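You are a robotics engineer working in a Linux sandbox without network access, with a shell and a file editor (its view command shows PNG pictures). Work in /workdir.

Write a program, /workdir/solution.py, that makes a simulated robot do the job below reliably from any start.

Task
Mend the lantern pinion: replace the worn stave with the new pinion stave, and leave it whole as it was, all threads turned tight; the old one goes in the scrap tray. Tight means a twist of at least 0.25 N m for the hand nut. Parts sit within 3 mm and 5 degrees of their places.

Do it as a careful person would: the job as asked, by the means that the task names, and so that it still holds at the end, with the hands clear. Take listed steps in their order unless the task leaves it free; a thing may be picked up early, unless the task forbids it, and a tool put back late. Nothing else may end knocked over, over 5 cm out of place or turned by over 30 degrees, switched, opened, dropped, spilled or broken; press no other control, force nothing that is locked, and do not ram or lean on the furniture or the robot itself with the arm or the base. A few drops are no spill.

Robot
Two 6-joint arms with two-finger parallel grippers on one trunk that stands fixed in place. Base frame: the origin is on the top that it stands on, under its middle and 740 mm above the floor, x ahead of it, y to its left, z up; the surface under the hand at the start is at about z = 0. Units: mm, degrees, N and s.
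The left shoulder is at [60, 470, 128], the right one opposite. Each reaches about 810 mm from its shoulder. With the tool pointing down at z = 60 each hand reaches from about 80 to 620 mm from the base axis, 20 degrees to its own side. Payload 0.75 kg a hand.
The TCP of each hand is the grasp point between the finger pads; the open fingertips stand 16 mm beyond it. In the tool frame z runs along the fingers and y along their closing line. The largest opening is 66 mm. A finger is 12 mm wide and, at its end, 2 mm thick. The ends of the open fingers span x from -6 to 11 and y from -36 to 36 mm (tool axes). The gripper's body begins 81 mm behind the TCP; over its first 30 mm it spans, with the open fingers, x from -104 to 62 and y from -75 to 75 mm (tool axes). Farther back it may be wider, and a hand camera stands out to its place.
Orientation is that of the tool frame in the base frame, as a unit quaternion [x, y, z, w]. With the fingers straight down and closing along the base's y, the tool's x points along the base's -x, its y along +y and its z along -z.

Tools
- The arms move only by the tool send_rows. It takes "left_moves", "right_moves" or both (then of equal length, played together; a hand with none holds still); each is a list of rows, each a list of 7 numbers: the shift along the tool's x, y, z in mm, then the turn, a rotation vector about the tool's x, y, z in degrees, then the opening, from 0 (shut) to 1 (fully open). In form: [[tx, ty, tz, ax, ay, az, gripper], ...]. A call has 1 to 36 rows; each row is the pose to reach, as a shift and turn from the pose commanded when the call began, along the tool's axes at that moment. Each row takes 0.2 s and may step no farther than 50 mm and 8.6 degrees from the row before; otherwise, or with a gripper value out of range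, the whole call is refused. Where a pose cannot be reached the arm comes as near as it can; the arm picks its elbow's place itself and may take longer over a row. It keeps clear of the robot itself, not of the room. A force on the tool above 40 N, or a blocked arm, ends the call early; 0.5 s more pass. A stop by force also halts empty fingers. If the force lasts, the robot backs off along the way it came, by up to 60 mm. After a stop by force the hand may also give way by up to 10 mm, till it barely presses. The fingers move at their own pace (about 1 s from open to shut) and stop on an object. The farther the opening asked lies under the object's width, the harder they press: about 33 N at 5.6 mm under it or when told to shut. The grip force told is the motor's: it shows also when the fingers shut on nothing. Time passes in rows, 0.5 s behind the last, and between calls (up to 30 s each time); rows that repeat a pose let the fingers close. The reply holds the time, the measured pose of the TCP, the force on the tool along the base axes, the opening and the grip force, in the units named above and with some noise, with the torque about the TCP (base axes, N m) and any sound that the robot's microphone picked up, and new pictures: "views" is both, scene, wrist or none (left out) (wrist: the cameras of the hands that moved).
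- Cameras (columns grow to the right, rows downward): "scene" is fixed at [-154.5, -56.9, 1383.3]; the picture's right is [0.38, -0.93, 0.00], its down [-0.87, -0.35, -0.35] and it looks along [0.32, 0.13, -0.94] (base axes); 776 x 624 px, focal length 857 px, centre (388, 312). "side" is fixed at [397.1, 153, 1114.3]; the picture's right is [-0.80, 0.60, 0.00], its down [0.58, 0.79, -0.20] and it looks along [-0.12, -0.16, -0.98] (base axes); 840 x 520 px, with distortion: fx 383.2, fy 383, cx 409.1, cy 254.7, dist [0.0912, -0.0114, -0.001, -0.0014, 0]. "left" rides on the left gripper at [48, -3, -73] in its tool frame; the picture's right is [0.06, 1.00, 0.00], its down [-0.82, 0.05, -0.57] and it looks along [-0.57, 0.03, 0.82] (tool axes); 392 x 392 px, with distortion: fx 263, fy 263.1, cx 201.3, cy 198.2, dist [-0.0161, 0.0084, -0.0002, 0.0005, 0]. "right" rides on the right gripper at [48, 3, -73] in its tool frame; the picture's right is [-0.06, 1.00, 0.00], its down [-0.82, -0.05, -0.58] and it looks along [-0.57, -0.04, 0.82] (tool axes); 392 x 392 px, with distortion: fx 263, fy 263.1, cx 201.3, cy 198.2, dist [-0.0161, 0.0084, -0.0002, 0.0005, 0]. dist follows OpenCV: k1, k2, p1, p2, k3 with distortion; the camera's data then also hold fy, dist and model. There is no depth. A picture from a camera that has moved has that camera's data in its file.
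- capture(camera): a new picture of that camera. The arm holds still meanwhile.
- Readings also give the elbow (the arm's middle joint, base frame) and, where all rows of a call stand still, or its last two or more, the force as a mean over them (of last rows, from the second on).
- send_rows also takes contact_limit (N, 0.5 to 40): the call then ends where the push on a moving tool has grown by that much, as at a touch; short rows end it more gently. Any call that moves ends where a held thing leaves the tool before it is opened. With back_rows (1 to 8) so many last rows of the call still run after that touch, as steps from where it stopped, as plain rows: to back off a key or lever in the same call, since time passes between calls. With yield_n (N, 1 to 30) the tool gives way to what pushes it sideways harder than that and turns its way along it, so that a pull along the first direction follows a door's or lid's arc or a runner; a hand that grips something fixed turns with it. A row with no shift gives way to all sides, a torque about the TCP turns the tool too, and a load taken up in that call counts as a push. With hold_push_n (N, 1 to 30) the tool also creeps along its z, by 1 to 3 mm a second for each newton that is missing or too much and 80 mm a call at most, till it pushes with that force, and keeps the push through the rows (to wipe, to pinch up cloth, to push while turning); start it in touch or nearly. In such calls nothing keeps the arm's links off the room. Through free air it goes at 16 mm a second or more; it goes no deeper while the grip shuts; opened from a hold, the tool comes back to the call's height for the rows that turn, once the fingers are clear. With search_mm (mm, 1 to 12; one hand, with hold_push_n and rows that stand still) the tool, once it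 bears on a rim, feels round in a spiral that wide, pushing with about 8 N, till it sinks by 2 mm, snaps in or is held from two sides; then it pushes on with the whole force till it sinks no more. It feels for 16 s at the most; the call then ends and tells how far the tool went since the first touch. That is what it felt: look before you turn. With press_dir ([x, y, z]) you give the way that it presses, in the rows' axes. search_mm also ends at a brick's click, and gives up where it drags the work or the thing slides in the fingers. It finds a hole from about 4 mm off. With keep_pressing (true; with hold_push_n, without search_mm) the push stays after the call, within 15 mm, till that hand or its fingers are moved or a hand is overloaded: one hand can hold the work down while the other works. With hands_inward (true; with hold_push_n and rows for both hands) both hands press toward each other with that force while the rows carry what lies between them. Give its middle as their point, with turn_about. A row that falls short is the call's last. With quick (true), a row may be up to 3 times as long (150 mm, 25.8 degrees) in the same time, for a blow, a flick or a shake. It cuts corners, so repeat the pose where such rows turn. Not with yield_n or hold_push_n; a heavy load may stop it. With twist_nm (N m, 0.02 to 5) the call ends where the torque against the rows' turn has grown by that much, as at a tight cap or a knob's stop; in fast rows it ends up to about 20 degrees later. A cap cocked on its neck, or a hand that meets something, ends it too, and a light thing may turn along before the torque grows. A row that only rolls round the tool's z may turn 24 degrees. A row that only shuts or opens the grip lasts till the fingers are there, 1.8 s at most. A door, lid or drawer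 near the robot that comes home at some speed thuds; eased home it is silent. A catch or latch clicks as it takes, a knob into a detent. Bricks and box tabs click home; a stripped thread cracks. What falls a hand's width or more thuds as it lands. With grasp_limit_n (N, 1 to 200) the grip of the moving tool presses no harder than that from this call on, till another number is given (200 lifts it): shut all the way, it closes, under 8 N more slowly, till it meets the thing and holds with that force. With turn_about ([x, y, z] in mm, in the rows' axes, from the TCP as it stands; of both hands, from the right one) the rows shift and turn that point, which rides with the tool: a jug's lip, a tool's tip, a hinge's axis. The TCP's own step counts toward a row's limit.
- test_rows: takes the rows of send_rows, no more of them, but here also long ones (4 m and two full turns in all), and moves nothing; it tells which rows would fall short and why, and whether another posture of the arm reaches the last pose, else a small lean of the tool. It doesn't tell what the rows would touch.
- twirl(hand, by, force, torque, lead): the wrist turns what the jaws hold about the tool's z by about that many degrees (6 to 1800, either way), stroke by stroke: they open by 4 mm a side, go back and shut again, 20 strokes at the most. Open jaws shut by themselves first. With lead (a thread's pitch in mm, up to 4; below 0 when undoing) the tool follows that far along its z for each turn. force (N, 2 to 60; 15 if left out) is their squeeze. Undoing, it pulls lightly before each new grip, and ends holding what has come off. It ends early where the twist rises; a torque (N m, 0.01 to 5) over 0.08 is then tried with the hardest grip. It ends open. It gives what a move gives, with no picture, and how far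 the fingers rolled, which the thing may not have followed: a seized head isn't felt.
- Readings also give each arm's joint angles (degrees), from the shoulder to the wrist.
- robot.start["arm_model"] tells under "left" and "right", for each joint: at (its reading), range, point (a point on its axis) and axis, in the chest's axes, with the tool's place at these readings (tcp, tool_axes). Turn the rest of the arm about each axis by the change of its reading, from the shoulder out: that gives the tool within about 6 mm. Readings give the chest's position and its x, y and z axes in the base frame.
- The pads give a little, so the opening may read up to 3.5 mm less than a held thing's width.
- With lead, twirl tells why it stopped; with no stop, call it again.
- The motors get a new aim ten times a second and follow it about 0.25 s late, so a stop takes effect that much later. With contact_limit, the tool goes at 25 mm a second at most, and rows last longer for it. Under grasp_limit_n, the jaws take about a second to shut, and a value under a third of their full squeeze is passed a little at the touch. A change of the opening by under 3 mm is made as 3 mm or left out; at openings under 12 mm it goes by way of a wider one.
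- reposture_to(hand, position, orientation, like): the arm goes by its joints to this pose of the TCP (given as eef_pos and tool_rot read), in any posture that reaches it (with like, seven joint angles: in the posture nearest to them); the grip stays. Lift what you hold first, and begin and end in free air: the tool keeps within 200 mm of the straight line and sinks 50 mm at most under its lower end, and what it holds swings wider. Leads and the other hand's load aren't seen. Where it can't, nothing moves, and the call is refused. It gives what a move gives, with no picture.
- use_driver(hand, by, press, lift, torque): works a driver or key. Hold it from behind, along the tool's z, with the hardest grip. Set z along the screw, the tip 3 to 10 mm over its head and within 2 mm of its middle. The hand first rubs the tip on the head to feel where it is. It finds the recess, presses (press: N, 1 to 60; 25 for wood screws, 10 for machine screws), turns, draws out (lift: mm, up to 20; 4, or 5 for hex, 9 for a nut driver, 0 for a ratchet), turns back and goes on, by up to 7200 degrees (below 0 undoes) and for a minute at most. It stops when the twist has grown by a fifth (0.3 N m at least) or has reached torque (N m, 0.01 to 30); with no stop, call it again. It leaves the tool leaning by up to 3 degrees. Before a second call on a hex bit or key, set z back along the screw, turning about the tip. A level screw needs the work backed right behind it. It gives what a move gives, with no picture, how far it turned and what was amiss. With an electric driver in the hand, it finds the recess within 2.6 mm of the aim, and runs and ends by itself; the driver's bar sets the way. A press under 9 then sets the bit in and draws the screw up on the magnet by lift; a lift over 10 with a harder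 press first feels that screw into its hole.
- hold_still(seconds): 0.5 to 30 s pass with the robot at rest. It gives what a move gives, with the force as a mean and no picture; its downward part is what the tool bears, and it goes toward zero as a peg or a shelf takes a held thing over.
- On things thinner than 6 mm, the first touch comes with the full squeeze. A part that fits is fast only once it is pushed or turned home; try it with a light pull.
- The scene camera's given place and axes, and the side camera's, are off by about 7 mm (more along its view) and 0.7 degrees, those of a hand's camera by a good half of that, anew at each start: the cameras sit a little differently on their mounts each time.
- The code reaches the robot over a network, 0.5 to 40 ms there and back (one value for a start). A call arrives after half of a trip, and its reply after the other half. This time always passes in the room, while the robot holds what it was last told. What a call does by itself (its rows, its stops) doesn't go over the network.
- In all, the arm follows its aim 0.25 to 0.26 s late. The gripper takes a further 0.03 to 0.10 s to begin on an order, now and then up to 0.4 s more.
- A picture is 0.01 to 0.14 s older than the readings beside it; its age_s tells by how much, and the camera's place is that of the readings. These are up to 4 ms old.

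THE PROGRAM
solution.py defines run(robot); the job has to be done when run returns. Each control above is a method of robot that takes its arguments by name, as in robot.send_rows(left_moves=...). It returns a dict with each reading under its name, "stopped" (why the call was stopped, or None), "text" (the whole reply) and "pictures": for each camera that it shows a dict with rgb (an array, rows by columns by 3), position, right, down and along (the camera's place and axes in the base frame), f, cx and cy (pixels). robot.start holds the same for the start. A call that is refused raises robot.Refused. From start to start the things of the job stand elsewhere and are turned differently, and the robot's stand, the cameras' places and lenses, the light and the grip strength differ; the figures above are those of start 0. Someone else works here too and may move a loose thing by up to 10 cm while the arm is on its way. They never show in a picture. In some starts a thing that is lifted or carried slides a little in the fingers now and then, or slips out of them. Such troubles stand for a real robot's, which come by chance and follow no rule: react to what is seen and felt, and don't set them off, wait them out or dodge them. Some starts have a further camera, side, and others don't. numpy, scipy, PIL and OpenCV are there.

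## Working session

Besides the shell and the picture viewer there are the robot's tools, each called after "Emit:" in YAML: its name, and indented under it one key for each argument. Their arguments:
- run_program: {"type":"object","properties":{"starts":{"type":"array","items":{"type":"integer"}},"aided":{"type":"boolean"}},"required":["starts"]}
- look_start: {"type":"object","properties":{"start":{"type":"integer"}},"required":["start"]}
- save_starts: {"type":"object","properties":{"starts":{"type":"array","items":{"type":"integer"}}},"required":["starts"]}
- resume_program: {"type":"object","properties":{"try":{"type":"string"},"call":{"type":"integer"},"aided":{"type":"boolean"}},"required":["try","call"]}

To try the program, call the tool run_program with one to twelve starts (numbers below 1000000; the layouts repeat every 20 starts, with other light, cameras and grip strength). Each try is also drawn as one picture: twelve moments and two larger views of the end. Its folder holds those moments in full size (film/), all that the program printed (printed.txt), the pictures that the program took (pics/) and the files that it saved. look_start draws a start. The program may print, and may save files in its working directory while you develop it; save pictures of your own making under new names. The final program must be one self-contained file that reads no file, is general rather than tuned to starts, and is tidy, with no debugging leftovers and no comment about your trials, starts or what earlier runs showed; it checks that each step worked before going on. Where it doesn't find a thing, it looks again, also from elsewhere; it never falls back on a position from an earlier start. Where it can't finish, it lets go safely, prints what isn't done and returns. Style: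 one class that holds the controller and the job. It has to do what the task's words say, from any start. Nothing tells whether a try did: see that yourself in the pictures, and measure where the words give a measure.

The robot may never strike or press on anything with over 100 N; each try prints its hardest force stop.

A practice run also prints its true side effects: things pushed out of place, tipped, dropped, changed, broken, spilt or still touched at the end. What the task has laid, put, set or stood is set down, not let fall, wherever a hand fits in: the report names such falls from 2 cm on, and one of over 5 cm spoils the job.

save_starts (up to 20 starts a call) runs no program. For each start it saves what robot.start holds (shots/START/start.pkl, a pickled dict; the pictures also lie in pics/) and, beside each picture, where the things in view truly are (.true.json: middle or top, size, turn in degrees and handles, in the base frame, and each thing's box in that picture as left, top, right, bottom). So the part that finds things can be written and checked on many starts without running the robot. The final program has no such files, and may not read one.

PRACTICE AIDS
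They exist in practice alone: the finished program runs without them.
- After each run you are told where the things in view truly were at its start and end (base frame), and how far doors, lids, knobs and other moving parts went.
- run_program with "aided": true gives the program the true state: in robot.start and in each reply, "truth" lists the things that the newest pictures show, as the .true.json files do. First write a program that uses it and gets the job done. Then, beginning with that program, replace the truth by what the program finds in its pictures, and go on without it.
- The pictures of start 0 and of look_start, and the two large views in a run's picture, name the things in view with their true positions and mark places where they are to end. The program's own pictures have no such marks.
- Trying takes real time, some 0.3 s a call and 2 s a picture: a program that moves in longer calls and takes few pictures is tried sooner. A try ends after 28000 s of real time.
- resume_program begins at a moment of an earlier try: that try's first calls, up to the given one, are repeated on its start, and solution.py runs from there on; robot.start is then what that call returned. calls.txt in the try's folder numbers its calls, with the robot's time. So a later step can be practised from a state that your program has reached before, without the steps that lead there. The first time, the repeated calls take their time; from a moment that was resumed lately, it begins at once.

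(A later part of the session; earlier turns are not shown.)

```bash
cd /workdir && cat src/d_*.py src/e_*.py
```

```text
# ---------------------------------------------------------------- an arm's geometry

JOINTS = [0, 1, 3, 4, 5, 6]
FULL_OPENING = 66.0
PAD = np.array([3.0, 0.0, 10.0])
# What is unknown of an arm: joint offsets, joint sag, place of its foot, seat of its camera.
ARM_DOUBT = np.r_[np.radians([2, 1.2, 1.2, 3.5, 3.5, 3.5] + [0.5] * 6), 15, 15, 3, [4.5] * 3, np.radians([0.4] * 3)]
ARM_REST = np.r_[0.4, 0.4, 0.5, np.radians([0.1] * 3)]
SIGHT_FLOOR = np.r_[0.15, 0.15, 0.2, np.radians([0.08] * 3)]


def reading(reply, hand):
    return pose(reply[hand + "_eef_pos"], Rotation.from_quat(reply[hand + "_tool_rot"]).as_matrix())


def new_arm(start, hand):
    told = start["arm_model"][hand]
    chest = pose(start["chest position"], Rotation.from_matrix(np.array(start["chest axes"]).T).as_matrix())
    mount = inv(reading(start, hand)) @ picture(start["pictures"][hand]).eye
    return Record(hand=hand, at=np.radians(told["at"])[JOINTS], range=np.radians(told["range"])[JOINTS],
                  points=apply(chest, np.array(told["point"])[JOINTS]),
                  axes=unit(np.array(told["axis"])[JOINTS]) @ chest[:3, :3].T,
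                  tool=chest @ pose(told["tcp"], Rotation.from_matrix(np.array(told["tool_axes"]).T).as_matrix()),
                  mount=mount, errors=np.zeros(len(ARM_DOUBT)), errors_cov=np.diag(ARM_DOUBT ** 2),
                  sights=[], finger_sights=[], weights=np.zeros((0, 6)), held=None,
                  command=reading(start, hand), opening=FULL_OPENING)


def chain(arm, q):
    """The tool's pose at joint angles q, and the joints' points and axes."""
    T, points, axes = np.eye(4), np.zeros((6, 3)), np.zeros((6, 3))
    for j in range(6):
        points[j], axes[j] = apply(T, arm.points[j]), T[:3, :3] @ arm.axes[j]
        R = turn(arm.axes[j] * (q[j] - arm.at[j]))
        T = T @ pose(arm.points[j] - R @ arm.points[j], R)
    return T @ arm.tool, points, axes


def jacobian(T, points, axes):
    """Shift and turn of the tool, in its own axes, for a turn of each joint."""
    return np.vstack([(np.cross(axes, T[:3, 3] - points) @ T[:3, :3]).T, (axes @ T[:3, :3]).T])


def model(arm, q):
    """The tool's pose at the read angles q with the errors known so far, and how it changes with them."""
    T, points, axes = chain(arm, q)
    ends = np.vstack([points, T[:3, 3]])
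    weight = np.array([axes[j] @ np.cross(UP, ends[j + 1:].mean(0) - points[j]) for j in range(6)]) / 300
    T, points, axes = chain(arm, q + arm.errors[:6] + arm.errors[6:12] * weight)
    J = jacobian(T, points, axes)
    T[:3, 3] += arm.errors[12:15]
    return T, np.c_[J, J * weight, np.vstack([T[:3, :3].T, np.zeros((3, 3))]), np.zeros((6, 6))]


def camera_seat(arm):
    return arm.mount @ step(arm.errors[15:])


def likeness(arm, q, when=-1):
    """How near the posture q, at the time of the sight number when, is to each sight: 0 to 1."""
    apart = (np.array([sight.q for sight in arm.sights]).reshape(-1, 6) - q) / np.radians([20, 20, 35, 25, 35, 70])
    d = np.sqrt(3) * np.linalg.norm(apart, axis=1)
    order = np.arange(len(d))
    return (1 + d) * np.exp(-d) * (0.6 + 0.4 * 0.6 ** np.abs(order - order[when:][:1]))


def true_pose(arm, q):
    return model(arm, q)[0] @ step(likeness(arm, q) @ arm.weights)


def camera_doubt(arm, q):
    """A 6 x 6 factor of what is unknown of the camera's pose at q, in the tool's axes."""
    J = model(arm, q)[1]
    J[:, 15:] = adjoint(camera_seat(arm))
    return np.linalg.cholesky(J @ arm.errors_cov @ J.T + np.diag((1.5 * ARM_REST) ** 2))


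def calibrate(arm):
    """Finds the arm's errors from all sights; what is left over is kept for postures near each sight."""
    n = len(arm.sights)
    near = np.array([likeness(arm, sight.q, k) for k, sight in enumerate(arm.sights)]).reshape(n, n)
    for _ in range(3 if n < 4 else 1):
        seat = camera_seat(arm)
        across = adjoint(seat)
        info, pull = np.diag(ARM_DOUBT ** -2.0), -arm.errors / ARM_DOUBT ** 2
        for sight in arm.finger_sights:
            sure = np.linalg.inv(sight.cov)
            info[15:, 15:] += across.T @ sure @ across
            pull[15:] += across.T @ sure @ gap(np.eye(4), sight.eye @ inv(seat))
        J, miss = np.zeros((6 * n, len(ARM_DOUBT))), np.zeros(6 * n)
        noise = np.kron(near, np.diag(ARM_REST ** 2))
        for k, sight in enumerate(arm.sights):
            rows = slice(6 * k, 6 * k + 6)
            T, J[rows] = model(arm, sight.q)
            J[rows, 15:], miss[rows] = across, gap(T, sight.eye @ inv(seat))
            noise[rows, rows] += sight.cov
        solved = np.linalg.solve(noise, np.c_[J, miss]) if n else np.zeros((0, len(ARM_DOUBT) + 1))
        arm.errors_cov = np.linalg.inv(info + J.T @ solved[:, :-1])
        change = arm.errors_cov @ (pull + J.T @ solved[:, -1])
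        arm.errors = arm.errors + change
        arm.weights = (solved[:, -1] - solved[:, :-1] @ change).reshape(n, 6) * ARM_REST ** 2


def sight_of(found, T, tool, eye, q):
    """What a fit of a shape that truly stands at T tells of the camera's pose; tool and eye are as they
    were taken to be."""
    into = adjoint(inv(found.T) @ tool)
    loose = np.diag(np.r_[[20.0] * 3, np.radians([8.0] * 3)] ** -2)
    cov = np.linalg.inv(into.T @ found.info @ into + loose)
    rest = tool @ step(-cov @ into.T @ found.pull) @ inv(tool)
    return Record(q=q, eye=T @ inv(found.T) @ rest @ eye, cov=2 * cov + np.diag(SIGHT_FLOOR ** 2))


def angles_for(arm, goal, q, truly=True):
    """Joint angles near q that bring the tool to goal (truly, or as read), or None if there are none."""
    q = np.array(q)
    weigh = np.r_[1, 1, 1, 200, 200, 200]
    for _ in range(40):
        if truly:
            T, J = model(arm, q)
            T, J = T @ step(likeness(arm, q) @ arm.weights), J[:, :6]
        else:
            T, points, axes = chain(arm, q)
            J = jacobian(T, points, axes)
        miss, J = gap(T, goal) * weigh, J * weigh[:, None]
        if np.abs(miss).max() < 0.02:
            return q
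        change = np.linalg.solve(J.T @ J + 25 * np.eye(6), J.T @ miss)
        q = np.clip(q + change * min(1, 0.5 / np.abs(change).max()), *arm.range.T)
    return None


def read_angles(arm, reply):
    """The joint angles of a reply, sharpened by its pose of the tool."""
    q = np.radians(reply[arm.hand + "_joint angles"])[JOINTS]
    T, points, axes = chain(arm, q)
    weigh = np.r_[[1 / 0.1] * 3, [1 / 0.001] * 3]
    J = jacobian(T, points, axes) * weigh[:, None]
    return q + np.linalg.solve(J.T @ J + np.eye(6) / np.radians(0.06) ** 2, J.T @ (gap(T, reading(reply, arm.hand)) * weigh))


def blind_fingers(pic, tool, width):
    """Marks what the fingers hide of a hand's picture."""
    view = inv(pic.eye) @ tool
    finger = [[-2.4, -0.6, 16.8], [8.8, -0.6, 16.8], [8.8, 2.6, 16.8], [21, 29, -43], [21, 5, -43], [-31, 7, -62], [-31, 40, -62]]
    slide = [[20, 14, -27], [20, 70, -27], [26, 70, -40], [26, 14, -40], [-31, 70, -62], [-31, 14, -62]]
    for side in (1, -1):
        for corners in (finger, slide):
            pixels = project(pic, apply(view, (np.array(corners) + [0, width / 2, 0]) * [1, side, 1]))
            cv2.fillConvexPoly(pic.blind, cv2.convexHull(np.round(pixels).astype(np.int32)), 1)


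def tool_at(point, yaw, lean=0.0):
    """The tool with the middle of its pads at a point, its camera looking toward yaw, its tip leaning that way."""
    return pose(point, turn(UP * yaw) @ turn([0, np.pi - lean, 0])) @ pose(-PAD)


def heading(arm, point):
    return np.arctan2(point[1] - arm.points[0, 1], point[0] - arm.points[0, 0])


def raised(T, by):
    return pose(UP * by) @ T


def posture(arm, goal):
    """The plain posture, elbow up, for a true pose of the tool, or None if it is out of reach."""
    T, points, axes = chain(arm, np.zeros(6))
    upper, fore = points[2] - points[1], np.linalg.norm(points[4] - points[2])
    wrist = apply(goal, -UP * np.linalg.norm(T[:3, 3] - points[4])) - points[1]
    a, slant = np.linalg.norm(upper), np.arctan2(upper[0], upper[2])
    cosine = (wrist @ wrist - a * a - fore * fore) / (2 * a * fore)
    if cosine > 1.05:
        return None
    bend = np.arccos(np.clip(cosine, -0.99, 0.99))
    reach = np.arctan2(np.hypot(*wrist[:2]), wrist[2]) - np.arctan2(fore * np.sin(bend), a + fore * np.cos(bend))
    q = np.r_[np.arctan2(wrist[1], wrist[0]) * np.sign(axes[0, 2]), reach - slant, bend + slant, 0, 0, 0]
    rest = chain(arm, q)[0][:3, :3].T @ goal[:3, :3]
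    q[3:] = np.arctan2(rest[1, 2], rest[0, 2]), np.arccos(np.clip(rest[2, 2], -1, 1)), np.arctan2(rest[2, 1], -rest[2, 0])
    q[[3, 5]] *= np.sign(axes[[3, 5], 2])
    return angles_for(arm, goal, np.clip(q, *arm.range.T))


def ease(arm, goal):
    """How many degrees the joints keep from their limits at a pose, the elbow from being straight."""
    q = posture(arm, goal)
    if q is None:
        return -1.0
    return np.degrees(min((q - arm.range[:, 0]).min(), (arm.range[:, 1] - q).min(), q[2] - np.radians(14), q[4] - np.radians(15)))


def perch(arm, yaw):
    """A high pose near the arm's own foot."""
    return tool_at(arm.points[0] * [1, 1, 0] + [290 * np.cos(yaw), 290 * np.sin(yaw), 320], yaw, np.radians(10))


def facing(tool):
    """The yaw that tool_at was given."""
    return np.arctan2(-tool[0, 1], tool[1, 1])


def lean_of(tool):
    return np.degrees(np.arctan2(-tool[2, 0], -tool[2, 2]))
# ---------------------------------------------------------------- the robot at its job

HOVER = 45.0
TRIES = 7
# The twist that is read, friction included, when the hand nut is safely tight, in N m.
TIGHT = 0.52
# Degrees by which a hand leans to grip: those that suit the pinion, and all that it can take.
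LEANS = (14, 18, 22, 26, 30, 35, 40)
SLANTS = (*LEANS, 7, 0, -10, -20, -28, -34, -40)
# About how far each joint stops short of its command.
FRICTION = np.radians([0.15, 0.75, 0.5, 0.3, 0.45, 0.3])
# About how far each joint sags under the arm's weight, and how far it gives for each N mm of load.
SAG = np.radians([0, 0.75, 0, 0, 0, 0])
GIVE = np.radians([0.25, 0.25, 0.25, 0.8, 0.8, 0.8]) / 1000


class PinionMender:
    def __init__(self, robot):
        self.robot = robot
        self.arms = [new_arm(robot.start, hand) for hand in ("left", "right")]
        self.take_in(robot.start)
        self.stand = self.board = self.main = self.socket = None
        self.touched = self.snapped = False
        self.parts, self.kept, self.shunned = {}, [], []

    def note(self, *words):  # DEV
        pass  # DEV

    def keep(self, name, pic, items):  # DEV
        pass  # DEV

    def other(self, arm):
        return self.arms[arm is self.arms[0]]

    # ------------------------------------------------------------ talking to the robot

    def take_in(self, reply):
        self.reply = reply
        for arm in self.arms:
            if arm.hand + "_eef_pos" in reply:
                arm.q = read_angles(arm, reply)
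                arm.width = reply[arm.hand + "_grip_width"]
                arm.force = np.array(reply[arm.hand + "_contact_force"], float)
                arm.moment = np.array(reply[arm.hand + "_moment"], float)

    def play(self, arm, rows, command, views="none", **options):
        """Plays rows that end at this command; tells why they were stopped, if they were."""
        moves = [[*map(float, row[:3]), *map(float, np.degrees(row[3:])), arm.opening / FULL_OPENING] for row in rows]
        try:
            reply = self.robot.send_rows(**{arm.hand + "_moves": moves}, views=views, **options)
        except self.robot.Refused as refusal:
            raise Trouble(f"a move was refused ({refusal})")
        self.take_in(reply)
        stopped = reply["stopped"] or ("out of reach" if "out of reach" in reply["text"] else None)
        arm.command = chain(arm, arm.q)[0] if stopped else command
        self.snapped = "snap" in reply["text"] or self.snapped and "pop" not in reply["text"]
        if arm.held and arm.width < arm.held.width / 2:
            part, arm.held = arm.held, None
            part.last = (self.tool(arm) @ part.in_hand)[:3, 3]
            raise Trouble(f"the {part.name} has left the fingers")
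        return stopped

    def aim(self, arm):
        """The joint angles that are commanded."""
        q = angles_for(arm, arm.command, arm.q, truly=False)
        if q is None:
            q, arm.command = arm.q, chain(arm, arm.q)[0]
        return q

    def tool(self, arm):
        return true_pose(arm, arm.q)

    def send(self, arm, commands, views="none", **options):
        """Plays a list of commanded poses; tells why it was stopped, if it was."""
        for first in range(0, len(commands), 36):
            part = commands[first:first + 36]
            stopped = self.play(arm, [gap(arm.command, T) for T in part], part[-1],
                                views if first + 36 >= len(commands) else "none", **options)
            if stopped:
                return stopped
        return None

    def grip(self, arm, opening):
        arm.opening = float(opening)
        self.send(arm, [arm.command] * 2)

    def relax(self, arm):
        """Takes the push off whatever the hand bears on."""
        self.send(arm, [arm.command @ step(gap(arm.command, chain(arm, arm.q)[0]) * k / 3) for k in (1, 2, 3)])

    def strain(self, arm, force):
        """With a hand that is held fast, pulls straight up with about this force, or pushes if it is below 0."""
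        self.relax(arm)
        T, points, axes = chain(arm, arm.q)
        load = force * np.cross(axes, apply(T, PAD) - points) @ UP
        self.send(arm, [chain(arm, arm.q - SAG + GIVE * load * share)[0] for share in (0, 0.33, 0.67, 1, 1)])
        self.note("strain", force, self.tool(arm)[:3, 3].round(1), arm.force)  # DEV

    def roll(self, arm, degrees, pace=22.0, **options):
        """Turns the tool about its own axis; tells why it was stopped, if it was."""
        n = int(np.ceil(abs(degrees) / pace))
        rows = [np.r_[NONE, UP * np.radians(degrees) * min(k / n, 1)] for k in range(1, min(n + 2, 37))]
        return self.play(arm, rows, arm.command @ step(rows[-1]), **options)

    # ------------------------------------------------------------ moving

    def move(self, arm, postures, pace):
        """Leads the joints through these postures, the tool at about pace mm for each row."""
        commands, here, last = [], self.aim(arm), arm.q
        for wanted in postures:
            lead = FRICTION * np.tanh((wanted - last) / (2 * FRICTION))
            ahead = wanted + lead
            poses = [chain(arm, here + s * (ahead - here))[0] for s in np.linspace(0, 1, 9)]
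            steps = np.array([gap(A, B) for A, B in zip(poses, poses[1:])])
            longest, widest = np.linalg.norm(steps[:, :3], axis=1).max(), np.linalg.norm(steps[:, 3:], axis=1).max()
            n = int(np.ceil(8 * max(longest / pace, np.degrees(widest) / min(6.0, pace / 3.5), 0.1)))
            commands += [chain(arm, here + min(k / n, 1) * (ahead - here))[0] for k in range(1, n + 2)]
            here, last = ahead, wanted
        stopped = self.send(arm, commands + commands[-1:])
        if stopped:
            raise Trouble(f"the {arm.hand} hand was stopped on its way ({stopped})")
        self.note("  lag", (self.tool(arm) - true_pose(arm, wanted))[:3, 3].round(1), np.degrees(arm.q - wanted).round(2), np.degrees(lead).round(2))  # DEV
        arm.command = arm.command @ step(0.7 * gap(arm.command, chain(arm, arm.q + lead)[0]))

    def travel(self, arm, goal, opening=None):
        """Takes the hand through free air to about this true pose."""
        if opening is not None:
            arm.opening = float(opening)
        self.move(arm, self.route(arm, goal), 18.0 if arm.held else 28.0)

    def tip(self, arm):
        """The point that is steered, in the tool's frame: the foot of what is held, else the pads."""
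        return arm.held.in_hand[:3, 3] if arm.held else PAD

    def nudge(self, arm, shift, twist=NONE, **options):
        """Moves the command on by a shift, and a turn about the tip, that are given in true axes."""
        R, tip = self.tool(arm)[:3, :3], pose(self.tip(arm))
        return self.send(arm, [arm.command @ tip @ step(np.r_[shift @ R, twist @ R]) @ inv(tip)], **options)

    def miss(self, arm, goal):
        tool, tip = self.tool(arm), self.tip(arm)
        return apply(goal, tip) - apply(tool, tip), rotvec(goal[:3, :3] @ tool[:3, :3].T)

    def steer(self, arm, goal, within=0.8, height=2.0, stride=3.0, push=22.0, until=None, guided=False):
        """Brings the tool to a true pose in small corrected steps, going down only while it is on line,
        unless it is guided. With until "above" or "below" it ends once it is past the goal's height that
        way. Tells whether it got there; it gives up after so many mm of push without progress."""
        idle, stuck, tries, last, rise = 0, 0, 0, np.inf, 0.0
        for _ in range(80):
            shift, twist = self.miss(arm, goal)
            aside, askew = np.hypot(*shift[:2]), np.degrees(np.linalg.norm(twist))
            self.note("  steer", shift.round(1), np.degrees(twist).round(1), arm.force, np.degrees(arm.q - self.aim(arm)).round(2))  # DEV
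            level = {None: abs(shift[2]) < height * (1 + 0.03 * tries), "below": shift[2] > 0, "above": shift[2] < 0}[until]
            tries += abs(shift[2]) < 2 * height
            slack = 1 + 0.04 * tries
            if level and (until or aside < within * slack and askew < 1.2 * slack):
                return True
            if rise:
                still, resisted = abs(last - shift[2]) < 0.25, rise * arm.force[2] < 0
                idle, stuck = still * (idle + abs(rise)), still * (stuck + abs(rise) * resisted)
            if stuck > push or stuck and abs(arm.force[2]) > 25:
                return False
            least = stride if idle > 2 else {None: 1.0, "below": 1.5, "above": stride}[until]
            rise = 0.0 if level else np.sign(shift[2]) * np.clip(0.45 * abs(shift[2]), least, stride)
            if aside > 2.5 * within and rise < 0 and not guided:
                rise = 0.0
            if guided:
                side = 0.7 * shift[:2] * max(0, 1 - 0.8 / (aside + 1e-6))
            else:
                side = np.where(np.abs(shift[:2]) > 0.4 * within, 0.7 * shift[:2], 0)
            twist = np.where(np.abs(twist) > np.radians(0.7), 0.5 * twist, 0)
            last = shift[2]
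            if self.nudge(arm, np.r_[np.clip(side, -8, 8), rise], np.clip(twist, -0.06, 0.06)):
                return False
        return False

    def lift(self, arm, by, **options):
        """Goes straight up by at least so much; tells whether it got there."""
        return self.steer(arm, raised(self.tool(arm), by), until="above", guided=True, **options)
```

```bash
cd /workdir && cat src/f_*.py src/g_*.py
```

```text
    # ------------------------------------------------------------ seeing

    def resting(self, without=None):
        return [part for part in self.parts.values() if part.T is not None and part is not without]

    def scenery(self, board=True):
        """What stands where it was built, in the stand's frame; other things only hide it."""
        back = inv(self.stand)
        held = [placed(arm.held.shape, back @ self.tool(arm) @ arm.held.in_hand, False) for arm in self.arms if arm.held]
        return joined([STAND, placed(BOARD, back @ self.board, board), *held,
                       *[placed(part.shape, back @ part.T, part.mounted and part.landmark) for part in self.resting()]])

    def obstacles(self, without=None):
        """The solids of all things at rest."""
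        return joined([placed(STAND, self.stand, False), placed(BOARD, self.board, False),
                       *[placed(part.shape, part.T, False) for part in self.resting(without)]]).solids

    def hand_solids(self, arm):
        return placed(hand_shape(arm.width), self.tool(arm), False).solids

    def seat(self, arm, pic):
        """Gives a hand's picture its true place."""
        tool = self.tool(arm)
        pic.eye, pic.arm, pic.solids = tool @ camera_seat(arm), arm, self.hand_solids(self.other(arm))
        pic.blind[:] = 0
        blind_fingers(pic, tool, arm.width)

    def see_fingers(self, arm, data):
        """Learns from the fingers in a hand's picture how its camera is seated."""
        pic = picture(data)
        pic.eye = camera_seat(arm)
        doubt = adjoint(pic.eye) @ np.linalg.cholesky(arm.errors_cov[15:, 15:] + spread(0.3, 0.05) ** 2)
        found = search(pic, fingers(arm.width), np.eye(4), doubt, 36, scales=(0.88, 0.94, 1, 1.06, 1.12))
        self.note("fingers", arm.hand, found.good, found.seen)  # DEV
        if found.share > 0.7:
            arm.finger_sights.append(sight_of(found, np.eye(4), np.eye(4), pic.eye, None))
            calibrate(arm)

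    def shift_stand(self, T):
        self.note("stand moved", gap(self.stand, T)[[0, 1, 5]] * [1, 1, 57.3])  # DEV
        for part in self.resting():
            if part.mounted:
                part.T = T @ inv(self.stand) @ part.T
        self.stand = T

    def pose_doubt(self, pic, T):
        """What the doubt of a hand's camera does to the pose T of a thing that it sees."""
        return adjoint(inv(T) @ self.tool(pic.arm)) @ camera_doubt(pic.arm, pic.arm.q)

    def follow_stand(self, pic):
        """Finds where the stand has got to, if a hand's picture shows enough of it."""
        stand, doubt = self.scenery(board=False), self.pose_doubt(pic, self.stand)
        slide = spread(3, 1.5)[:, [0, 1, 5]]
        found = search(pic, stand, self.stand, np.c_[slide, doubt], 12)
        astray = found.seen >= 100 and found.share < 0.45
        if astray:
            poses = self.stand @ poses_of(around(115, 4), around(115, 4), 0, 0, 0, around(30, 5))
            found = hunt([pic], stand, poses, np.c_[slide, doubt], apart=6.0, blur=2.5)
            self.note("stand astray", found.good, found.seen)  # DEV
        if found.good >= 60 and found.share > 0.6:
            self.touched = astray
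            if astray or np.linalg.norm(found.moved[:3]) > 0.35:
                self.shift_stand(found.start @ step(slide @ found.moved[:3]))
            if astray:
                raise Trouble("the stand has been moved")

    def look(self, arm):
        """Takes a hand's picture and learns from the stand and the board in it where the hand truly is."""
        self.send(arm, [arm.command], views="wrist")
        pic, tool = picture(self.reply["pictures"][arm.hand]), self.tool(arm)
        self.seat(arm, pic)
        if len(arm.sights) >= 4:
            found = fit([pic], self.scenery(board=False), self.stand, self.pose_doubt(pic, self.stand))
            if self.touched or found.seen >= 100 and found.share < 0.45:
                self.follow_stand(pic)
        doubt = self.pose_doubt(pic, self.stand)
        if arm.sights:
            found = search(pic, self.scenery(), self.stand, doubt, 15 if len(arm.sights) < 4 else 6)
        else:
            found = search(pic, self.scenery(), self.stand, doubt, 54, rolls=(-5, 0, 5), scales=(0.92, 1, 1.08))
        pic.sure = found.good >= 40 and found.share > 0.6 and not self.touched
        if pic.sure:
            arm.sights.append(sight_of(found, self.stand, tool, pic.eye, arm.q))
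            calibrate(arm)
            self.seat(arm, pic)
        self.note("look", arm.hand, found.good, found.seen, "moved", gap(tool, self.tool(arm))[:3].round(2), "strain", round(np.linalg.norm(found.moved), 1))  # DEV
        self.keep("look", pic, [(self.scenery(), self.stand)])  # DEV
        return pic

    def see_part(self, pics, part, rises=0):
        """Sharpens the pose of a part that should rest about where it is thought to, or higher by one of
        the rises, or the other way up; tells whether it does."""
        lying = tilt_of(part.T) > 20
        spins = around(30, 6) if part.period == 60 else around(12, 4) if lying else 0
        shifts = 0 if part.mounted else around(8, 2)
        fits = []
        for T in [part.T] + [part.T @ overturned(part)] * (part.kind in ("cap", "nut") and not part.mounted):
            rest = pose(NONE, T[:3, :3])
            doubt = adjoint(inv(rest)) @ spread([0.4, 0.4, 1.5] if part.mounted else [2, 2, 0.2], [0.3, 0.3, 4])
            if not pics[-1].sure or not part.mounted:
                doubt = np.c_[doubt, self.pose_doubt(pics[-1], T)]
            poses = pose(T[:3, 3]) @ poses_of(shifts, shifts, rises, 0, 0, spins) @ rest
            found = hunt(pics, part.shape, poses, doubt, self.obstacles(part))
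            fits.append((merit(found) - 12 * len(fits), found, rest))
        _, found, rest = max(fits, key=lambda each: each[0])
        self.note("part", part.name, found.good, found.seen, [each[0] for each in fits], gap(part.T, found.T)[:3].round(1), np.degrees(gap(part.T, found.T)[3:]).round(1), found.T[:3, 3].round(1))  # DEV
        for pic in pics:  # DEV
            self.keep("part", pic, [(part.shape, found.T, self.obstacles(part))])  # DEV
        if found.good < 12 or found.share < 0.48:
            return False
        place = np.r_[part.T[:2, 3], found.T[2, 3]] if part.mounted else found.T[:3, 3]
        part.T = upright(*place, yaw_of(found.T @ inv(rest)) if part.period or lying else 0) @ rest
        return True

    def lose(self, part):
        part.last, part.T = middle_of(part, part.T), None

    def confirm(self, pics, part, rises=0):
        """Like see_part, but a part that isn't there counts as lost."""
        axis = part.T[:3, 2]
        if not self.see_part(pics, part, rises):
            self.lose(part)
            raise Trouble(f"the {part.name} isn't where it was")
        if part.T[:3, 2] @ axis < 0:
            raise Trouble(f"the {part.name} lies the other way round")

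    def ground(self, places, without=None):
        """The points of the highest surface over these level places."""
        on_board = (np.abs(apply(inv(self.board), np.c_[places, np.zeros(len(places))])[:, :2] - [54.3, 0]) < [174, 468]).all(1)
        points = np.c_[places, BOARD_TOP * on_board]
        for solid in self.obstacles(without):
            top = apply(solid[0], UP * solid[2])[2]
            over = distances(solid, np.c_[places, np.full(len(places), top - 1)]) < 0
            points[over, 2] = np.maximum(points[over, 2], top)
        return points

    def seats(self, part):
        """The poses that a part can have in the pinion and in the holders, and whether it is then mounted."""
        if part.kind in STACK:
            heights = np.arange(part.seat, SHAFT_TOP + 1, 1.5)
            return [(self.stand @ poses_of(0, 0, heights, 0, 0, np.arange(0, part.period or 1, 6)), True)]
        if part.kind != "stave":
            return []
        holes = [pose(hole) for hole in apply(self.board, HOLDER_HOLES) if clearance(self.obstacles(part), hole[None] + UP * 60) > 0]
        sockets = [] if self.socket is None else [(self.stand @ poses_of(*self.socket, 0, 0, 0), True)]
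        return sockets + [(np.array(holes), False)]

    def spy(self, pics, part, point, reach):
        """The likely poses of a part up to reach from a point, the likeliest first, each with its credit and
        whether it is mounted. They are sought in the first picture and checked in the others."""
        pic, solids, eye = pics[0], self.obstacles(part), pics[0].eye[:3, 3]
        pitch = np.linalg.norm(point - eye) / (60 if girth(part.shape) > 40 else 85)
        places = self.ground(point[:2] + lattice(around(reach, pitch), around(reach, pitch)), part)
        places = places[shows(pic, project(pic, apply(inv(pic.eye), places + UP * 8)), 8)
                        & ~hidden(solids, eye, places + UP * 20, -1.0) & (np.linalg.norm(places - eye, axis=1) < 480)]
        places = np.array([pose(place) for place in places]).reshape(-1, 4, 4)
        seats, finds = self.seats(part), []
        for k, (poses, mounted) in enumerate(seats + [(products(places, rest), False) for rest in rests(part)]):
            poses = poses[np.abs(poses[:, :2, 3] - point[:2]).max(1) < reach + part.height]
            poses = tinted(pic, part.shape, poses, *part.tint)
            if not len(poses):
                continue
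            level = adjoint(inv(pose(NONE, poses[0, :3, :3])))
            doubt = spread(1.0, 1.0) if mounted else level @ spread([2.5, 2.5, 0.8], [3, 3, 4])
            found = hunt([pic], part.shape, poses, doubt, solids, keep=6, apart=5.0, blur=2.2, rank=credit)
            T = found.start
            if not mounted:
                T = upright(0, 0, 0, rotvec(found.T[:3, :3] @ T[:3, :3].T)[2]) @ T
                T[:3, 3] += middle_of(part, found.T) - middle_of(part, T)
            credits = [credit(found)] + [credit(search(other, part.shape, found.T, doubt, 6, solids)) for other in pics[1:]]
            finds.append(Record(T=T, mounted=mounted, credit=(np.mean(credits) + min(credits)) / 2 + 0.08 * (k < len(seats))))
            self.note("spy", part.name, mounted, found.good, found.seen, "credit", np.round(credits, 2), found.T[:3, 2:].T.round(1).ravel())  # DEV
            self.keep("spy", pic, [(part.shape, found.T, solids)])  # DEV
        return sorted((find for find in finds if find.credit > 0.42), key=lambda find: -find.credit)

    def look_both(self, arm):
        return [self.look(self.other(arm)), self.look(arm)]

    def see_held(self, arm, both=False):
        """Measures how a part lies in the fingers, with the hand's own camera and perhaps the other's."""
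        part = arm.held
        pics = self.look_both(arm) if both else [self.look(arm)]
        pads = self.tool(arm) @ pose(PAD)
        grasp = pose(-PAD) @ part.in_hand
        doubt = np.c_[adjoint(inv(grasp)) @ spread([1.2, 0.5, 1.2], [1, 2, 1]), spread(0, 3)[:, 5]]
        slips = poses_of(around(8, 2), 0, around(8, 2), 0, around(15, 3), 0)
        spins = poses_of(0, 0, 0, 0, 0, around(part.period / 2.5, 4))
        stayed = fit(pics, part.shape, pads @ grasp, doubt, self.obstacles())
        slid = hunt(pics, part.shape, products(pads @ slips @ grasp, spins), doubt, self.obstacles())
        found = slid if merit(slid) > merit(stayed) + 4 + 0.08 * stayed.seen else stayed
        self.note("held", part.name, (stayed.good, stayed.seen), (slid.good, slid.seen), found is slid, gap(pads @ grasp, found.T)[:3].round(1), np.degrees(gap(pads @ grasp, found.T)[3:]).round(1), "at", found.T[:3, 3].round(1), round(tilt_of(found.T), 1), round(np.degrees(yaw_of(found.T)), 1))  # DEV
        for pic in pics:  # DEV
            self.keep("held", pic, [(part.shape, found.T, self.obstacles())])  # DEV
        if found.good >= 12 and found.share > 0.5:
            part.in_hand = inv(self.tool(arm)) @ found.T
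    # ------------------------------------------------------------ planning

    def surroundings(self, arm, without=None):
        """All that a hand must keep clear of."""
        other = self.other(arm)
        held = placed(other.held.shape, self.tool(other) @ other.held.in_hand, False).solids if other.held else []
        fixed = joined([placed(BENCH, self.board), *[placed(FOOT, pose(each.points[0] * [1, 1, 0])) for each in self.arms]])
        return TABLE + fixed.solids + self.obstacles(without) + self.hand_solids(other) + held

    def body(self, arm, width):
        """Points all over a hand and what it holds."""
        if arm.held:
            return np.vstack([hand_points(arm.width), apply(arm.held.in_hand, skin(arm.held.shape))])
        return hand_points(width)

    def route(self, arm, goal):
        """Postures that lead to a true pose of the tool: the shortest way that has room enough."""
        solids, body = self.surroundings(arm), self.body(arm, max(arm.width, arm.opening))
        ends = self.tool(arm), goal
        nodes = [arm.q, posture(arm, goal)]
        if nodes[1] is None:
            raise Trouble(f"the {arm.hand} hand can't reach {np.round(goal[:3, 3])}")
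        for T in ends:
            shifts = [UP * 50, UP * 110, *(60 * spokes(8) + UP * 25), *(120 * spokes(6) + UP * 60), -70 * T[:3, 2]]
            stops = [*[pose(shift) @ T for shift in shifts], perch(arm, heading(arm, T[:3, 3]))]
            nodes += [posture(arm, stop) for stop in stops if ease(arm, stop) > 3]
        nodes, rooms = np.array(nodes), [clearance(solids, apply(T, body)) for T in ends]
        places = np.array([model(arm, q)[0][:3, 3] for q in nodes])
        lengths = np.linalg.norm(places - places[:, None], axis=2) + 60 * np.abs(nodes - nodes[:, None]).max(2) + 25

        def lack(q):
            T = model(arm, q)[0]
            wanted = min(22, *(room - 2 + 0.3 * np.linalg.norm(T[:3, 3] - end[:3, 3]) for room, end in zip(rooms, ends)))
            return max(0.0, wanted - clearance(solids, apply(T, body), 25.0))

        lacks = np.array([0, 0] + [lack(q) for q in nodes[2:]])
        lacks, tried = np.maximum(lacks, lacks[:, None]), set()
        while True:
            toward, way = dijkstra(lengths + 40 * lacks, indices=1, return_predecessors=True)[1], [0]
            while way[-1] != 1:
                way.append(toward[way[-1]])
            legs = set(zip(way, way[1:]))
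            if legs <= tried:
                break
            for a, b in legs - tried:
                lacks[a, b] = lacks[b, a] = max(lack(q) for q in np.linspace(nodes[a], nodes[b], int(lengths[a, b] / 18) + 2)[1:])
                tried |= {(a, b), (b, a)}
        self.note("route", arm.hand, goal[:3, 3].round(), np.array(way), np.round([lacks[leg] for leg in legs], 1), np.round(rooms), len(tried) // 2)  # DEV
        if max(lacks[leg] for leg in legs) > 14:
            raise Trouble(f"the {arm.hand} hand finds no free way")
        return nodes[way[1:]]

    def choose(self, arm, options, body, lifts, without=None, enough=8.0):
        """Of the options, each a cost and a true pose of the tool, the one that best joins low cost with
        room for the body and ease for the joints, also when it is lifted by each of the lifts."""
        solids, best, least = self.surroundings(arm, without), None, np.inf
        for cost, goal in sorted(options, key=lambda option: option[0]):
            if cost >= least:
                break
            room = min(clearance(solids, apply(goal, body) + UP * lift, enough) for lift in lifts)
            if room > 1.5 and cost + enough - room < least:
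                margin = min(ease(arm, raised(goal, lift)) for lift in (lifts[0], lifts[-1]))
                total = cost + enough - room + max(0, 28 - margin) / 4
                if margin > 4 and total < least:
                    best, least = goal, total
                    about = cost, room, margin  # DEV
        if best is None:
            raise Trouble(f"the {arm.hand} hand finds no room")
        self.note("chosen", arm.hand, best[:3, 3].round(), "yaw", round(np.degrees(facing(best))), "lean", round(lean_of(best)), "cost room ease", np.round(about, 1))  # DEV
        return best

    def make_way(self, arm, point):
        """Parks the other hand if it is near a point at which this one has to work."""
        if clearance(self.hand_solids(self.other(arm)), point[None], 130.0) < 130:
            self.park(self.other(arm))

    def plan_grip(self, arm, part, T, leans, rise):
        """The best grip on a part at T that lets it be lifted by rise, as the tool's pose in the part's frame.
        It is liked best if the hand, with the part upright in it, has the first of the leans."""
        self.make_way(arm, middle_of(part, T))
        yaws, backs, lowest = yaw_of(T) + np.radians(part.squares), [0], -np.inf
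        if T[2, 2] < 0.9:
            leans, lowest = (leans[0], *SLANTS), extent(part, T)[0] + 10
        if tilt_of(T) > 20:
            yaws, backs = np.arctan2(T[1, 2], T[0, 2]) + np.array([0, np.pi]), np.arange(0, max(1, part.grip - 15), 12)
        options = []
        for yaw, lean, back in lattice(yaws, leans, backs):
            point = np.maximum(apply(T, UP * (part.grip - back)), [-np.inf, -np.inf, lowest])
            tool, aside = tool_at(point, yaw, np.radians(lean)), abs(np.degrees(wrap(yaw - heading(arm, point))))
            options += [(aside / 20 + abs(lean_of(inv(T) @ tool) - leans[0]) / 8 + back / 3, tool)] * int(aside < 160)
        return inv(T) @ self.choose(arm, options, hand_points(part.opening), (0, 15, rise), part)

    def plan_seat(self, arm, part, in_hand, place, rise):
        """The best turn about the vertical, in the stand's frame, with which a part that is held like this
        comes down by rise to a place."""
        options = []
        for yaw in np.radians(np.arange(0, 360, 60 if part.kind == "disc" else 10)):
            tool = self.stand @ upright(*place, yaw) @ inv(in_hand)
            aside = abs(np.degrees(wrap(facing(tool) - heading(arm, self.stand[:3, 3]))))
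            options += [(aside / 20, tool)] * int(aside < 110)
        return yaw_of(inv(self.stand) @ self.choose(arm, options, hand_points(part.opening), (0, 15, rise), part) @ in_hand)

    def free_spot(self, arm, part, in_hand, kept=()):
        """A free place on the board, in the main arm's reach, for a part that the hand holds like this: the
        pose in which it is let go there, as nearly upright as the hand can lean, but a stave lying flat."""
        lean = lean_of(inv(in_hand))
        tilt = lean - np.clip(lean, min(SLANTS), max(SLANTS))
        if part.kind == "stave" and abs(lean) > 42:
            tilt = 90 * np.sign(lean)
        rest = grounded(part, turn([0, np.radians(tilt), 0]) @ turn(-UP * facing(inv(in_hand))))
        solids, wide = self.obstacles() + list(kept), np.hypot(*apply(rest, skin(part.shape))[:, :2].T).max()
        options = []
        for place in lattice(54.3 + around(166 - 0.6 * wide, 10), around(460 - wide, 10), BOARD_TOP):
            spot, overhang = apply(self.board, place), max(0, abs(place[0] - 54.3) + wide - 160)
            near, far = np.sort([np.hypot(*(spot - each.points[0])[:2]) for each in (arm, self.main)])
            room = clearance(solids, spot[None] + UP * 10, wide + 35) - wide if 220 < near and far < 580 else 0
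            if room > 12:
                cost = (np.linalg.norm(spot - self.stand[:3, 3]) / 60 + max(0, far - 440, 300 - near) / 30 + (overhang - room) / 5
                        + 8 * sum(np.linalg.norm(spot - other) < wide for other in self.shunned))
                options += [(cost + abs(aside) / 15, upright(*spot, heading(arm, spot) + np.radians(aside)) @ rest @ inv(in_hand))
                            for aside in ((0, -45, 45) if lean > 25 else (0,))]
        return self.choose(arm, options, hand_points(part.opening), (9, 25, HOVER + 10), enough=12.0) @ in_hand

    def inspect(self, arm, point, distance, before=None):
        """Looks down at a point from so far away or a little farther, from where the least is in the way,
        and from another side than an eye that looked before."""
        self.make_way(arm, point)
        solids, seat = self.obstacles(), camera_seat(arm)
        options = []
        for aside, lean, more in lattice(around(80, 20), [-15, 0, 15, 30], [0, 50, 100]):
            goal = tool_at(NONE, heading(arm, point) + np.radians(aside), np.radians(lean))
            goal[:3, 3] += point - apply(goal @ seat, (distance + more) * unit([0, -0.2, 1]))
            eye = apply(goal, seat[:3, 3])
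            blocked = hidden(solids, eye, point + 15 * spokes(6) + UP * 3, -1.0).mean()
            alike = 0 if before is None else max(0, 0.45 - np.linalg.norm(unit(eye - point) - unit(before - point)))
            options.append((abs(aside) / 20 + abs(lean) / 15 + more / 25 + 8 * blocked + 15 * alike, goal))
        goal = self.choose(arm, options, self.body(arm, FULL_OPENING), (0,), enough=25.0)
        self.travel(arm, goal, None if arm.held else FULL_OPENING)
        return self.look(arm)

    def watch(self, arm, point):
        """Posts a hand where its camera sees the point from the side."""
        solids = self.obstacles()
        ring = point + 7 * spokes(6)
        options = []
        for aside in (0, -15, 15, -30, 30, -45, 45):
            yaw = heading(arm, point) + np.radians(aside)
            for distance in (185, 210):
                goal = tool_at([*(point[:2] - distance * np.array([np.cos(yaw), np.sin(yaw)])), 150], yaw, np.radians(40))
                blocked = hidden(solids, (goal @ camera_seat(arm))[:3, 3], ring, -1.0).mean()
                options.append((abs(aside) / 20 + distance / 25 + 6 * blocked, goal))
        self.travel(arm, self.choose(arm, options, hand_points(FULL_OPENING), (0,), enough=25.0), FULL_OPENING)
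        return self.look(arm)
```

```bash
cd /workdir && cat src/h_*.py
```

```text
    # ------------------------------------------------------------ handling

    def reach_for(self, arm, part, grip, hover=HOVER):
        """Brings the open fingers round a part; grip is the tool's pose in the part's frame."""
        self.travel(arm, raised(part.T @ grip, hover), part.opening)
        over = extent(part, part.T)[1] - apply(part.T @ grip, PAD)[2] + 13
        for rise, within, height in ((min(over, hover), 1.5, 3.5), (0, 0.8, 1.5)):
            self.confirm([self.look(arm)], part)
            there = self.steer(arm, raised(part.T @ grip, rise), within, height, stride=4.0)
            if not there and np.linalg.norm(self.miss(arm, raised(part.T @ grip, rise))[0]) > 3:
                raise Trouble(f"the fingers don't get round the {part.name}")

    def shut_on(self, arm, part):
        self.grip(arm, 0)
        self.touched |= part.mounted
        if not 0.7 * part.width < arm.width < part.width + 7:
            self.grip(arm, part.opening)
            raise Trouble(f"the fingers missed the {part.name}")
        part.in_hand = inv(self.tool(arm)) @ part.T
        part.in_hand[1, 3] -= apply(part.in_hand, UP * apply(inv(part.in_hand), PAD)[2])[1]
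        part.T, part.mounted, arm.held = None, False, part

    def let_go(self, arm, T):
        """Opens the fingers on a part that then rests at T (None if that isn't known), and lifts them clear."""
        self.relax(arm)
        part, arm.held = arm.held, None
        part.T, part.last = T, middle_of(part, self.tool(arm) @ part.in_hand)
        self.grip(arm, part.opening)
        self.lift(arm, HOVER if T is None else extent(part, T)[1] - apply(self.tool(arm), PAD)[2] + 20, stride=5.0)

    def take(self, arm, part, grip, rise):
        """Grips a part and draws it straight up by rise."""
        self.reach_for(arm, part, grip)
        T, mounted = part.T, part.mounted
        goal = raised(self.tool(arm), rise)
        self.shut_on(arm, part)
        if mounted and part.kind == "cap":
            self.pull_off(arm)
        if not self.steer(arm, goal, until="above", guided=True, push=36.0):
            part.mounted = mounted
            self.let_go(arm, T)
            raise Trouble(f"the {part.name} doesn't come up")
        self.touched |= mounted

    def lay_down(self, arm):
        """Sets what the hand holds down on the board; if it can't be held upright there, it tips into place."""
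        part = arm.held
        self.see_held(arm)
        spot = self.free_spot(arm, part, part.in_hand, self.kept if part.kind != "disc" else ())
        goal = spot @ inv(part.in_hand)
        self.travel(arm, raised(goal, 32))
        self.see_held(arm)
        if spot[2, 2] > 0.999:
            goal = upright(*spot[:3, 3], facing(goal) - facing(inv(part.in_hand))) @ inv(part.in_hand)
        self.steer(arm, goal, within=3.0, until="below", push=8.0, stride=4.0)
        T = self.tool(arm) @ part.in_hand
        if extent(part, T)[0] > BOARD_TOP + 6:
            self.relax(arm)
            self.lift(arm, HOVER, stride=5.0)
            self.shunned.append(spot[:3, 3])
            self.survey(spot[:3, 3], 160)
            raise Trouble(f"something is in the way of the {part.name}")
        if spot[2, 2] > 0.999 and part.kind != "stave":
            self.let_go(arm, upright(*T[:2, 3], BOARD_TOP, yaw_of(T)))
            self.confirm([self.look(arm)], part)
        else:
            self.let_go(arm, None)

    def insert(self, arm, place, mouths, push=12.0):
        """Puts what the hand holds down on its place in the stand's frame. It has to find its way in at each
        of the heights in mouths."""
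        part, depth = arm.held, place[2]

        def seated(z):
            return self.stand @ upright(*place[:2], z, yaw)

        def goal(z):
            return seated(z) @ inv(part.in_hand)

        self.see_held(arm)
        yaw = self.plan_seat(arm, part, part.in_hand, place, mouths[0] + 18 - depth)
        self.watch(self.other(arm), seated(mouths[0] + 10)[:3, 3])
        self.travel(arm, goal(mouths[0] + 22))
        self.see_held(arm, both=True)
        for mouth in mouths:
            guided = mouth != mouths[0]
            for _ in range(5):
                self.steer(arm, goal(mouth + 7), 1.0, 2.5, guided=guided)
                self.see_held(arm, both=True)
                self.steer(arm, goal(mouth + 3), 0.5, 1.8, guided=guided)
                self.touched = True
                if self.steer(arm, goal(mouth - 6), stride=2.0, until="below", push=push, guided=guided):
                    break
                self.note("blocked", self.miss(arm, goal(mouth))[0].round(1))  # DEV
                self.see_held(arm, both=True)
            else:
                self.lift(arm, mouths[0] - mouth + 15)
                raise Trouble(f"the {part.name} doesn't go in")
        self.steer(arm, goal(depth - 0.5), until="below", push=push, guided=True)
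        if part.kind == "cap":
            self.press_home(arm)
        self.note("inserted", self.miss(arm, goal(depth))[0].round(1), arm.force)  # DEV
        part.mounted = True
        self.let_go(arm, seated(depth))
        self.touched = True
        self.check_seat(arm, part, depth)

    def pull_off(self, arm):
        """Pulls at a push fit, harder and harder, till it comes."""
        height = self.tool(arm)[2, 3]
        for force in (11, 16, 21, 25, 29, 33):
            self.strain(arm, force)
            if "pop" in self.reply["text"] or self.tool(arm)[2, 3] > height + 5:
                return

    def press_home(self, arm):
        """Pushes on a push fit, harder and harder, till it snaps home."""
        for force in (12, 17, 22, 27, 32, 37, 42):
            if not self.snapped:
                self.strain(arm, -force)

    def check_seat(self, arm, part, depth):
        """Measures how high a part sits in the pinion; it has to be down at the depth."""
        part.T[2, 3], landmark, part.landmark = depth, part.landmark, False
        seen = self.see_part(self.look_both(arm), part, np.arange(-1.5, part.mouth - depth + 3, 1.5))
        part.landmark = landmark
        if not seen or part.T[2, 3] > depth + 1.6:
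            raise Trouble(f"the {part.name} doesn't sit in its place")
        part.T[2, 3] = depth

    # ------------------------------------------------------------ the hand nut

    def over_nut(self, arm, nut, yaw, rise=0.0):
        """The tool upright round the nut, with the nut's axis as its own."""
        return tool_at(nut.T[:3, 3] + UP * (nut.grip + rise), yaw) @ pose(PAD * [1, 0, 0])

    def come_to_nut(self, arm, nut):
        yaw = heading(arm, nut.T[:3, 3])
        self.reach_for(arm, nut, inv(nut.T) @ self.over_nut(arm, nut, yaw), hover=26.0)

    def wind_back(self, arm, nut, sense):
        """Rolls the open hand back for a stroke (sense 1 tightens), looks at the nut and shuts on its flats."""
        self.grip(arm, nut.opening)
        middle = heading(arm, nut.T[:3, 3])
        yaw = middle + sense * np.radians(132)
        yaw += wrap(yaw_of(nut.T) - yaw, np.radians(60))
        self.roll(arm, np.degrees(wrap(facing(self.tool(arm)) - middle) - (yaw - middle)))
        self.confirm(self.look_both(arm), nut, around(3, 1))
        yaw += wrap(yaw_of(nut.T) - yaw, np.radians(60))
        self.steer(arm, self.over_nut(arm, nut, yaw), height=2.0)
        self.grip(arm, 0)
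        self.touched = True
        if not nut.width - 3 < arm.width < nut.width + 7:
            raise Trouble("the fingers missed the hand nut")
        return np.degrees(sense * wrap(facing(self.tool(arm)) - middle)) + 160

    def stroke(self, arm, nut, degrees, pace, **options):
        """Turns the gripped nut; tells why it was stopped, if it was."""
        before = arm.q[5]
        stopped = self.roll(arm, degrees, pace, **options)
        turned = np.sign(degrees) * abs(arm.q[5] - before)
        height = np.clip(nut.T[2, 3] - PITCH * turned / (2 * np.pi), nut.seat, THREAD_TOP)
        nut.T = upright(*nut.T[:2, 3], height, yaw_of(nut.T) - turned)
        self.note("stroke", round(np.degrees(turned), 1), "z", round(height, 2), "w", arm.width, "M", arm.moment, arm.force)  # DEV
        return stopped

    def twist(self, arm):
        """The torque with which the hand turns about its own axis, in N m."""
        return -arm.moment @ chain(arm, arm.q)[0][:3, 2]

    def screw_down(self, arm, nut):
        self.come_to_nut(arm, nut)
        for _ in range(16):
            room = self.wind_back(arm, nut, 1)
            if nut.T[2, 3] > THREAD_TOP - 1.5:
                self.nudge(arm, -4 * UP)
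            free = np.clip((nut.T[2, 3] - nut.seat - 1.5) / PITCH * 360, 0, room)
            if free > 20:
                self.stroke(arm, nut, free, 22.0)
                room -= free
            while room > 55:
                turn = min(room - 40, 100)
                room -= turn
                if self.stroke(arm, nut, turn, 3.0, twist_nm=0.12) or self.twist(arm) > 0.3:
                    for _ in range(20):
                        self.stroke(arm, nut, 1.5, 1.5)
                        room -= 1.5
                        if self.twist(arm) > TIGHT:
                            self.relax(arm)
                            self.grip(arm, nut.opening)
                            self.lift(arm, 18, stride=4.0)
                            self.check_seat(arm, nut, nut.seat)
                            return
        self.grip(arm, nut.opening)
        self.lift(arm, 18, stride=4.0)
        raise Trouble("the hand nut doesn't come tight")

    def unscrew(self, arm, nut):
        self.come_to_nut(arm, nut)
        for _ in range(14):
            room = self.wind_back(arm, nut, -1)
            last = nut.T[2, 3] > THREAD_TOP - 0.6
            self.stroke(arm, nut, -12, 2.0)
            self.stroke(arm, nut, 12 - room, 22.0)
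            if last:
                break
        self.grip(arm, nut.opening)
        self.lift(arm, 18, stride=4.0)
        if not last:
            raise Trouble("the hand nut doesn't come up its thread")
```

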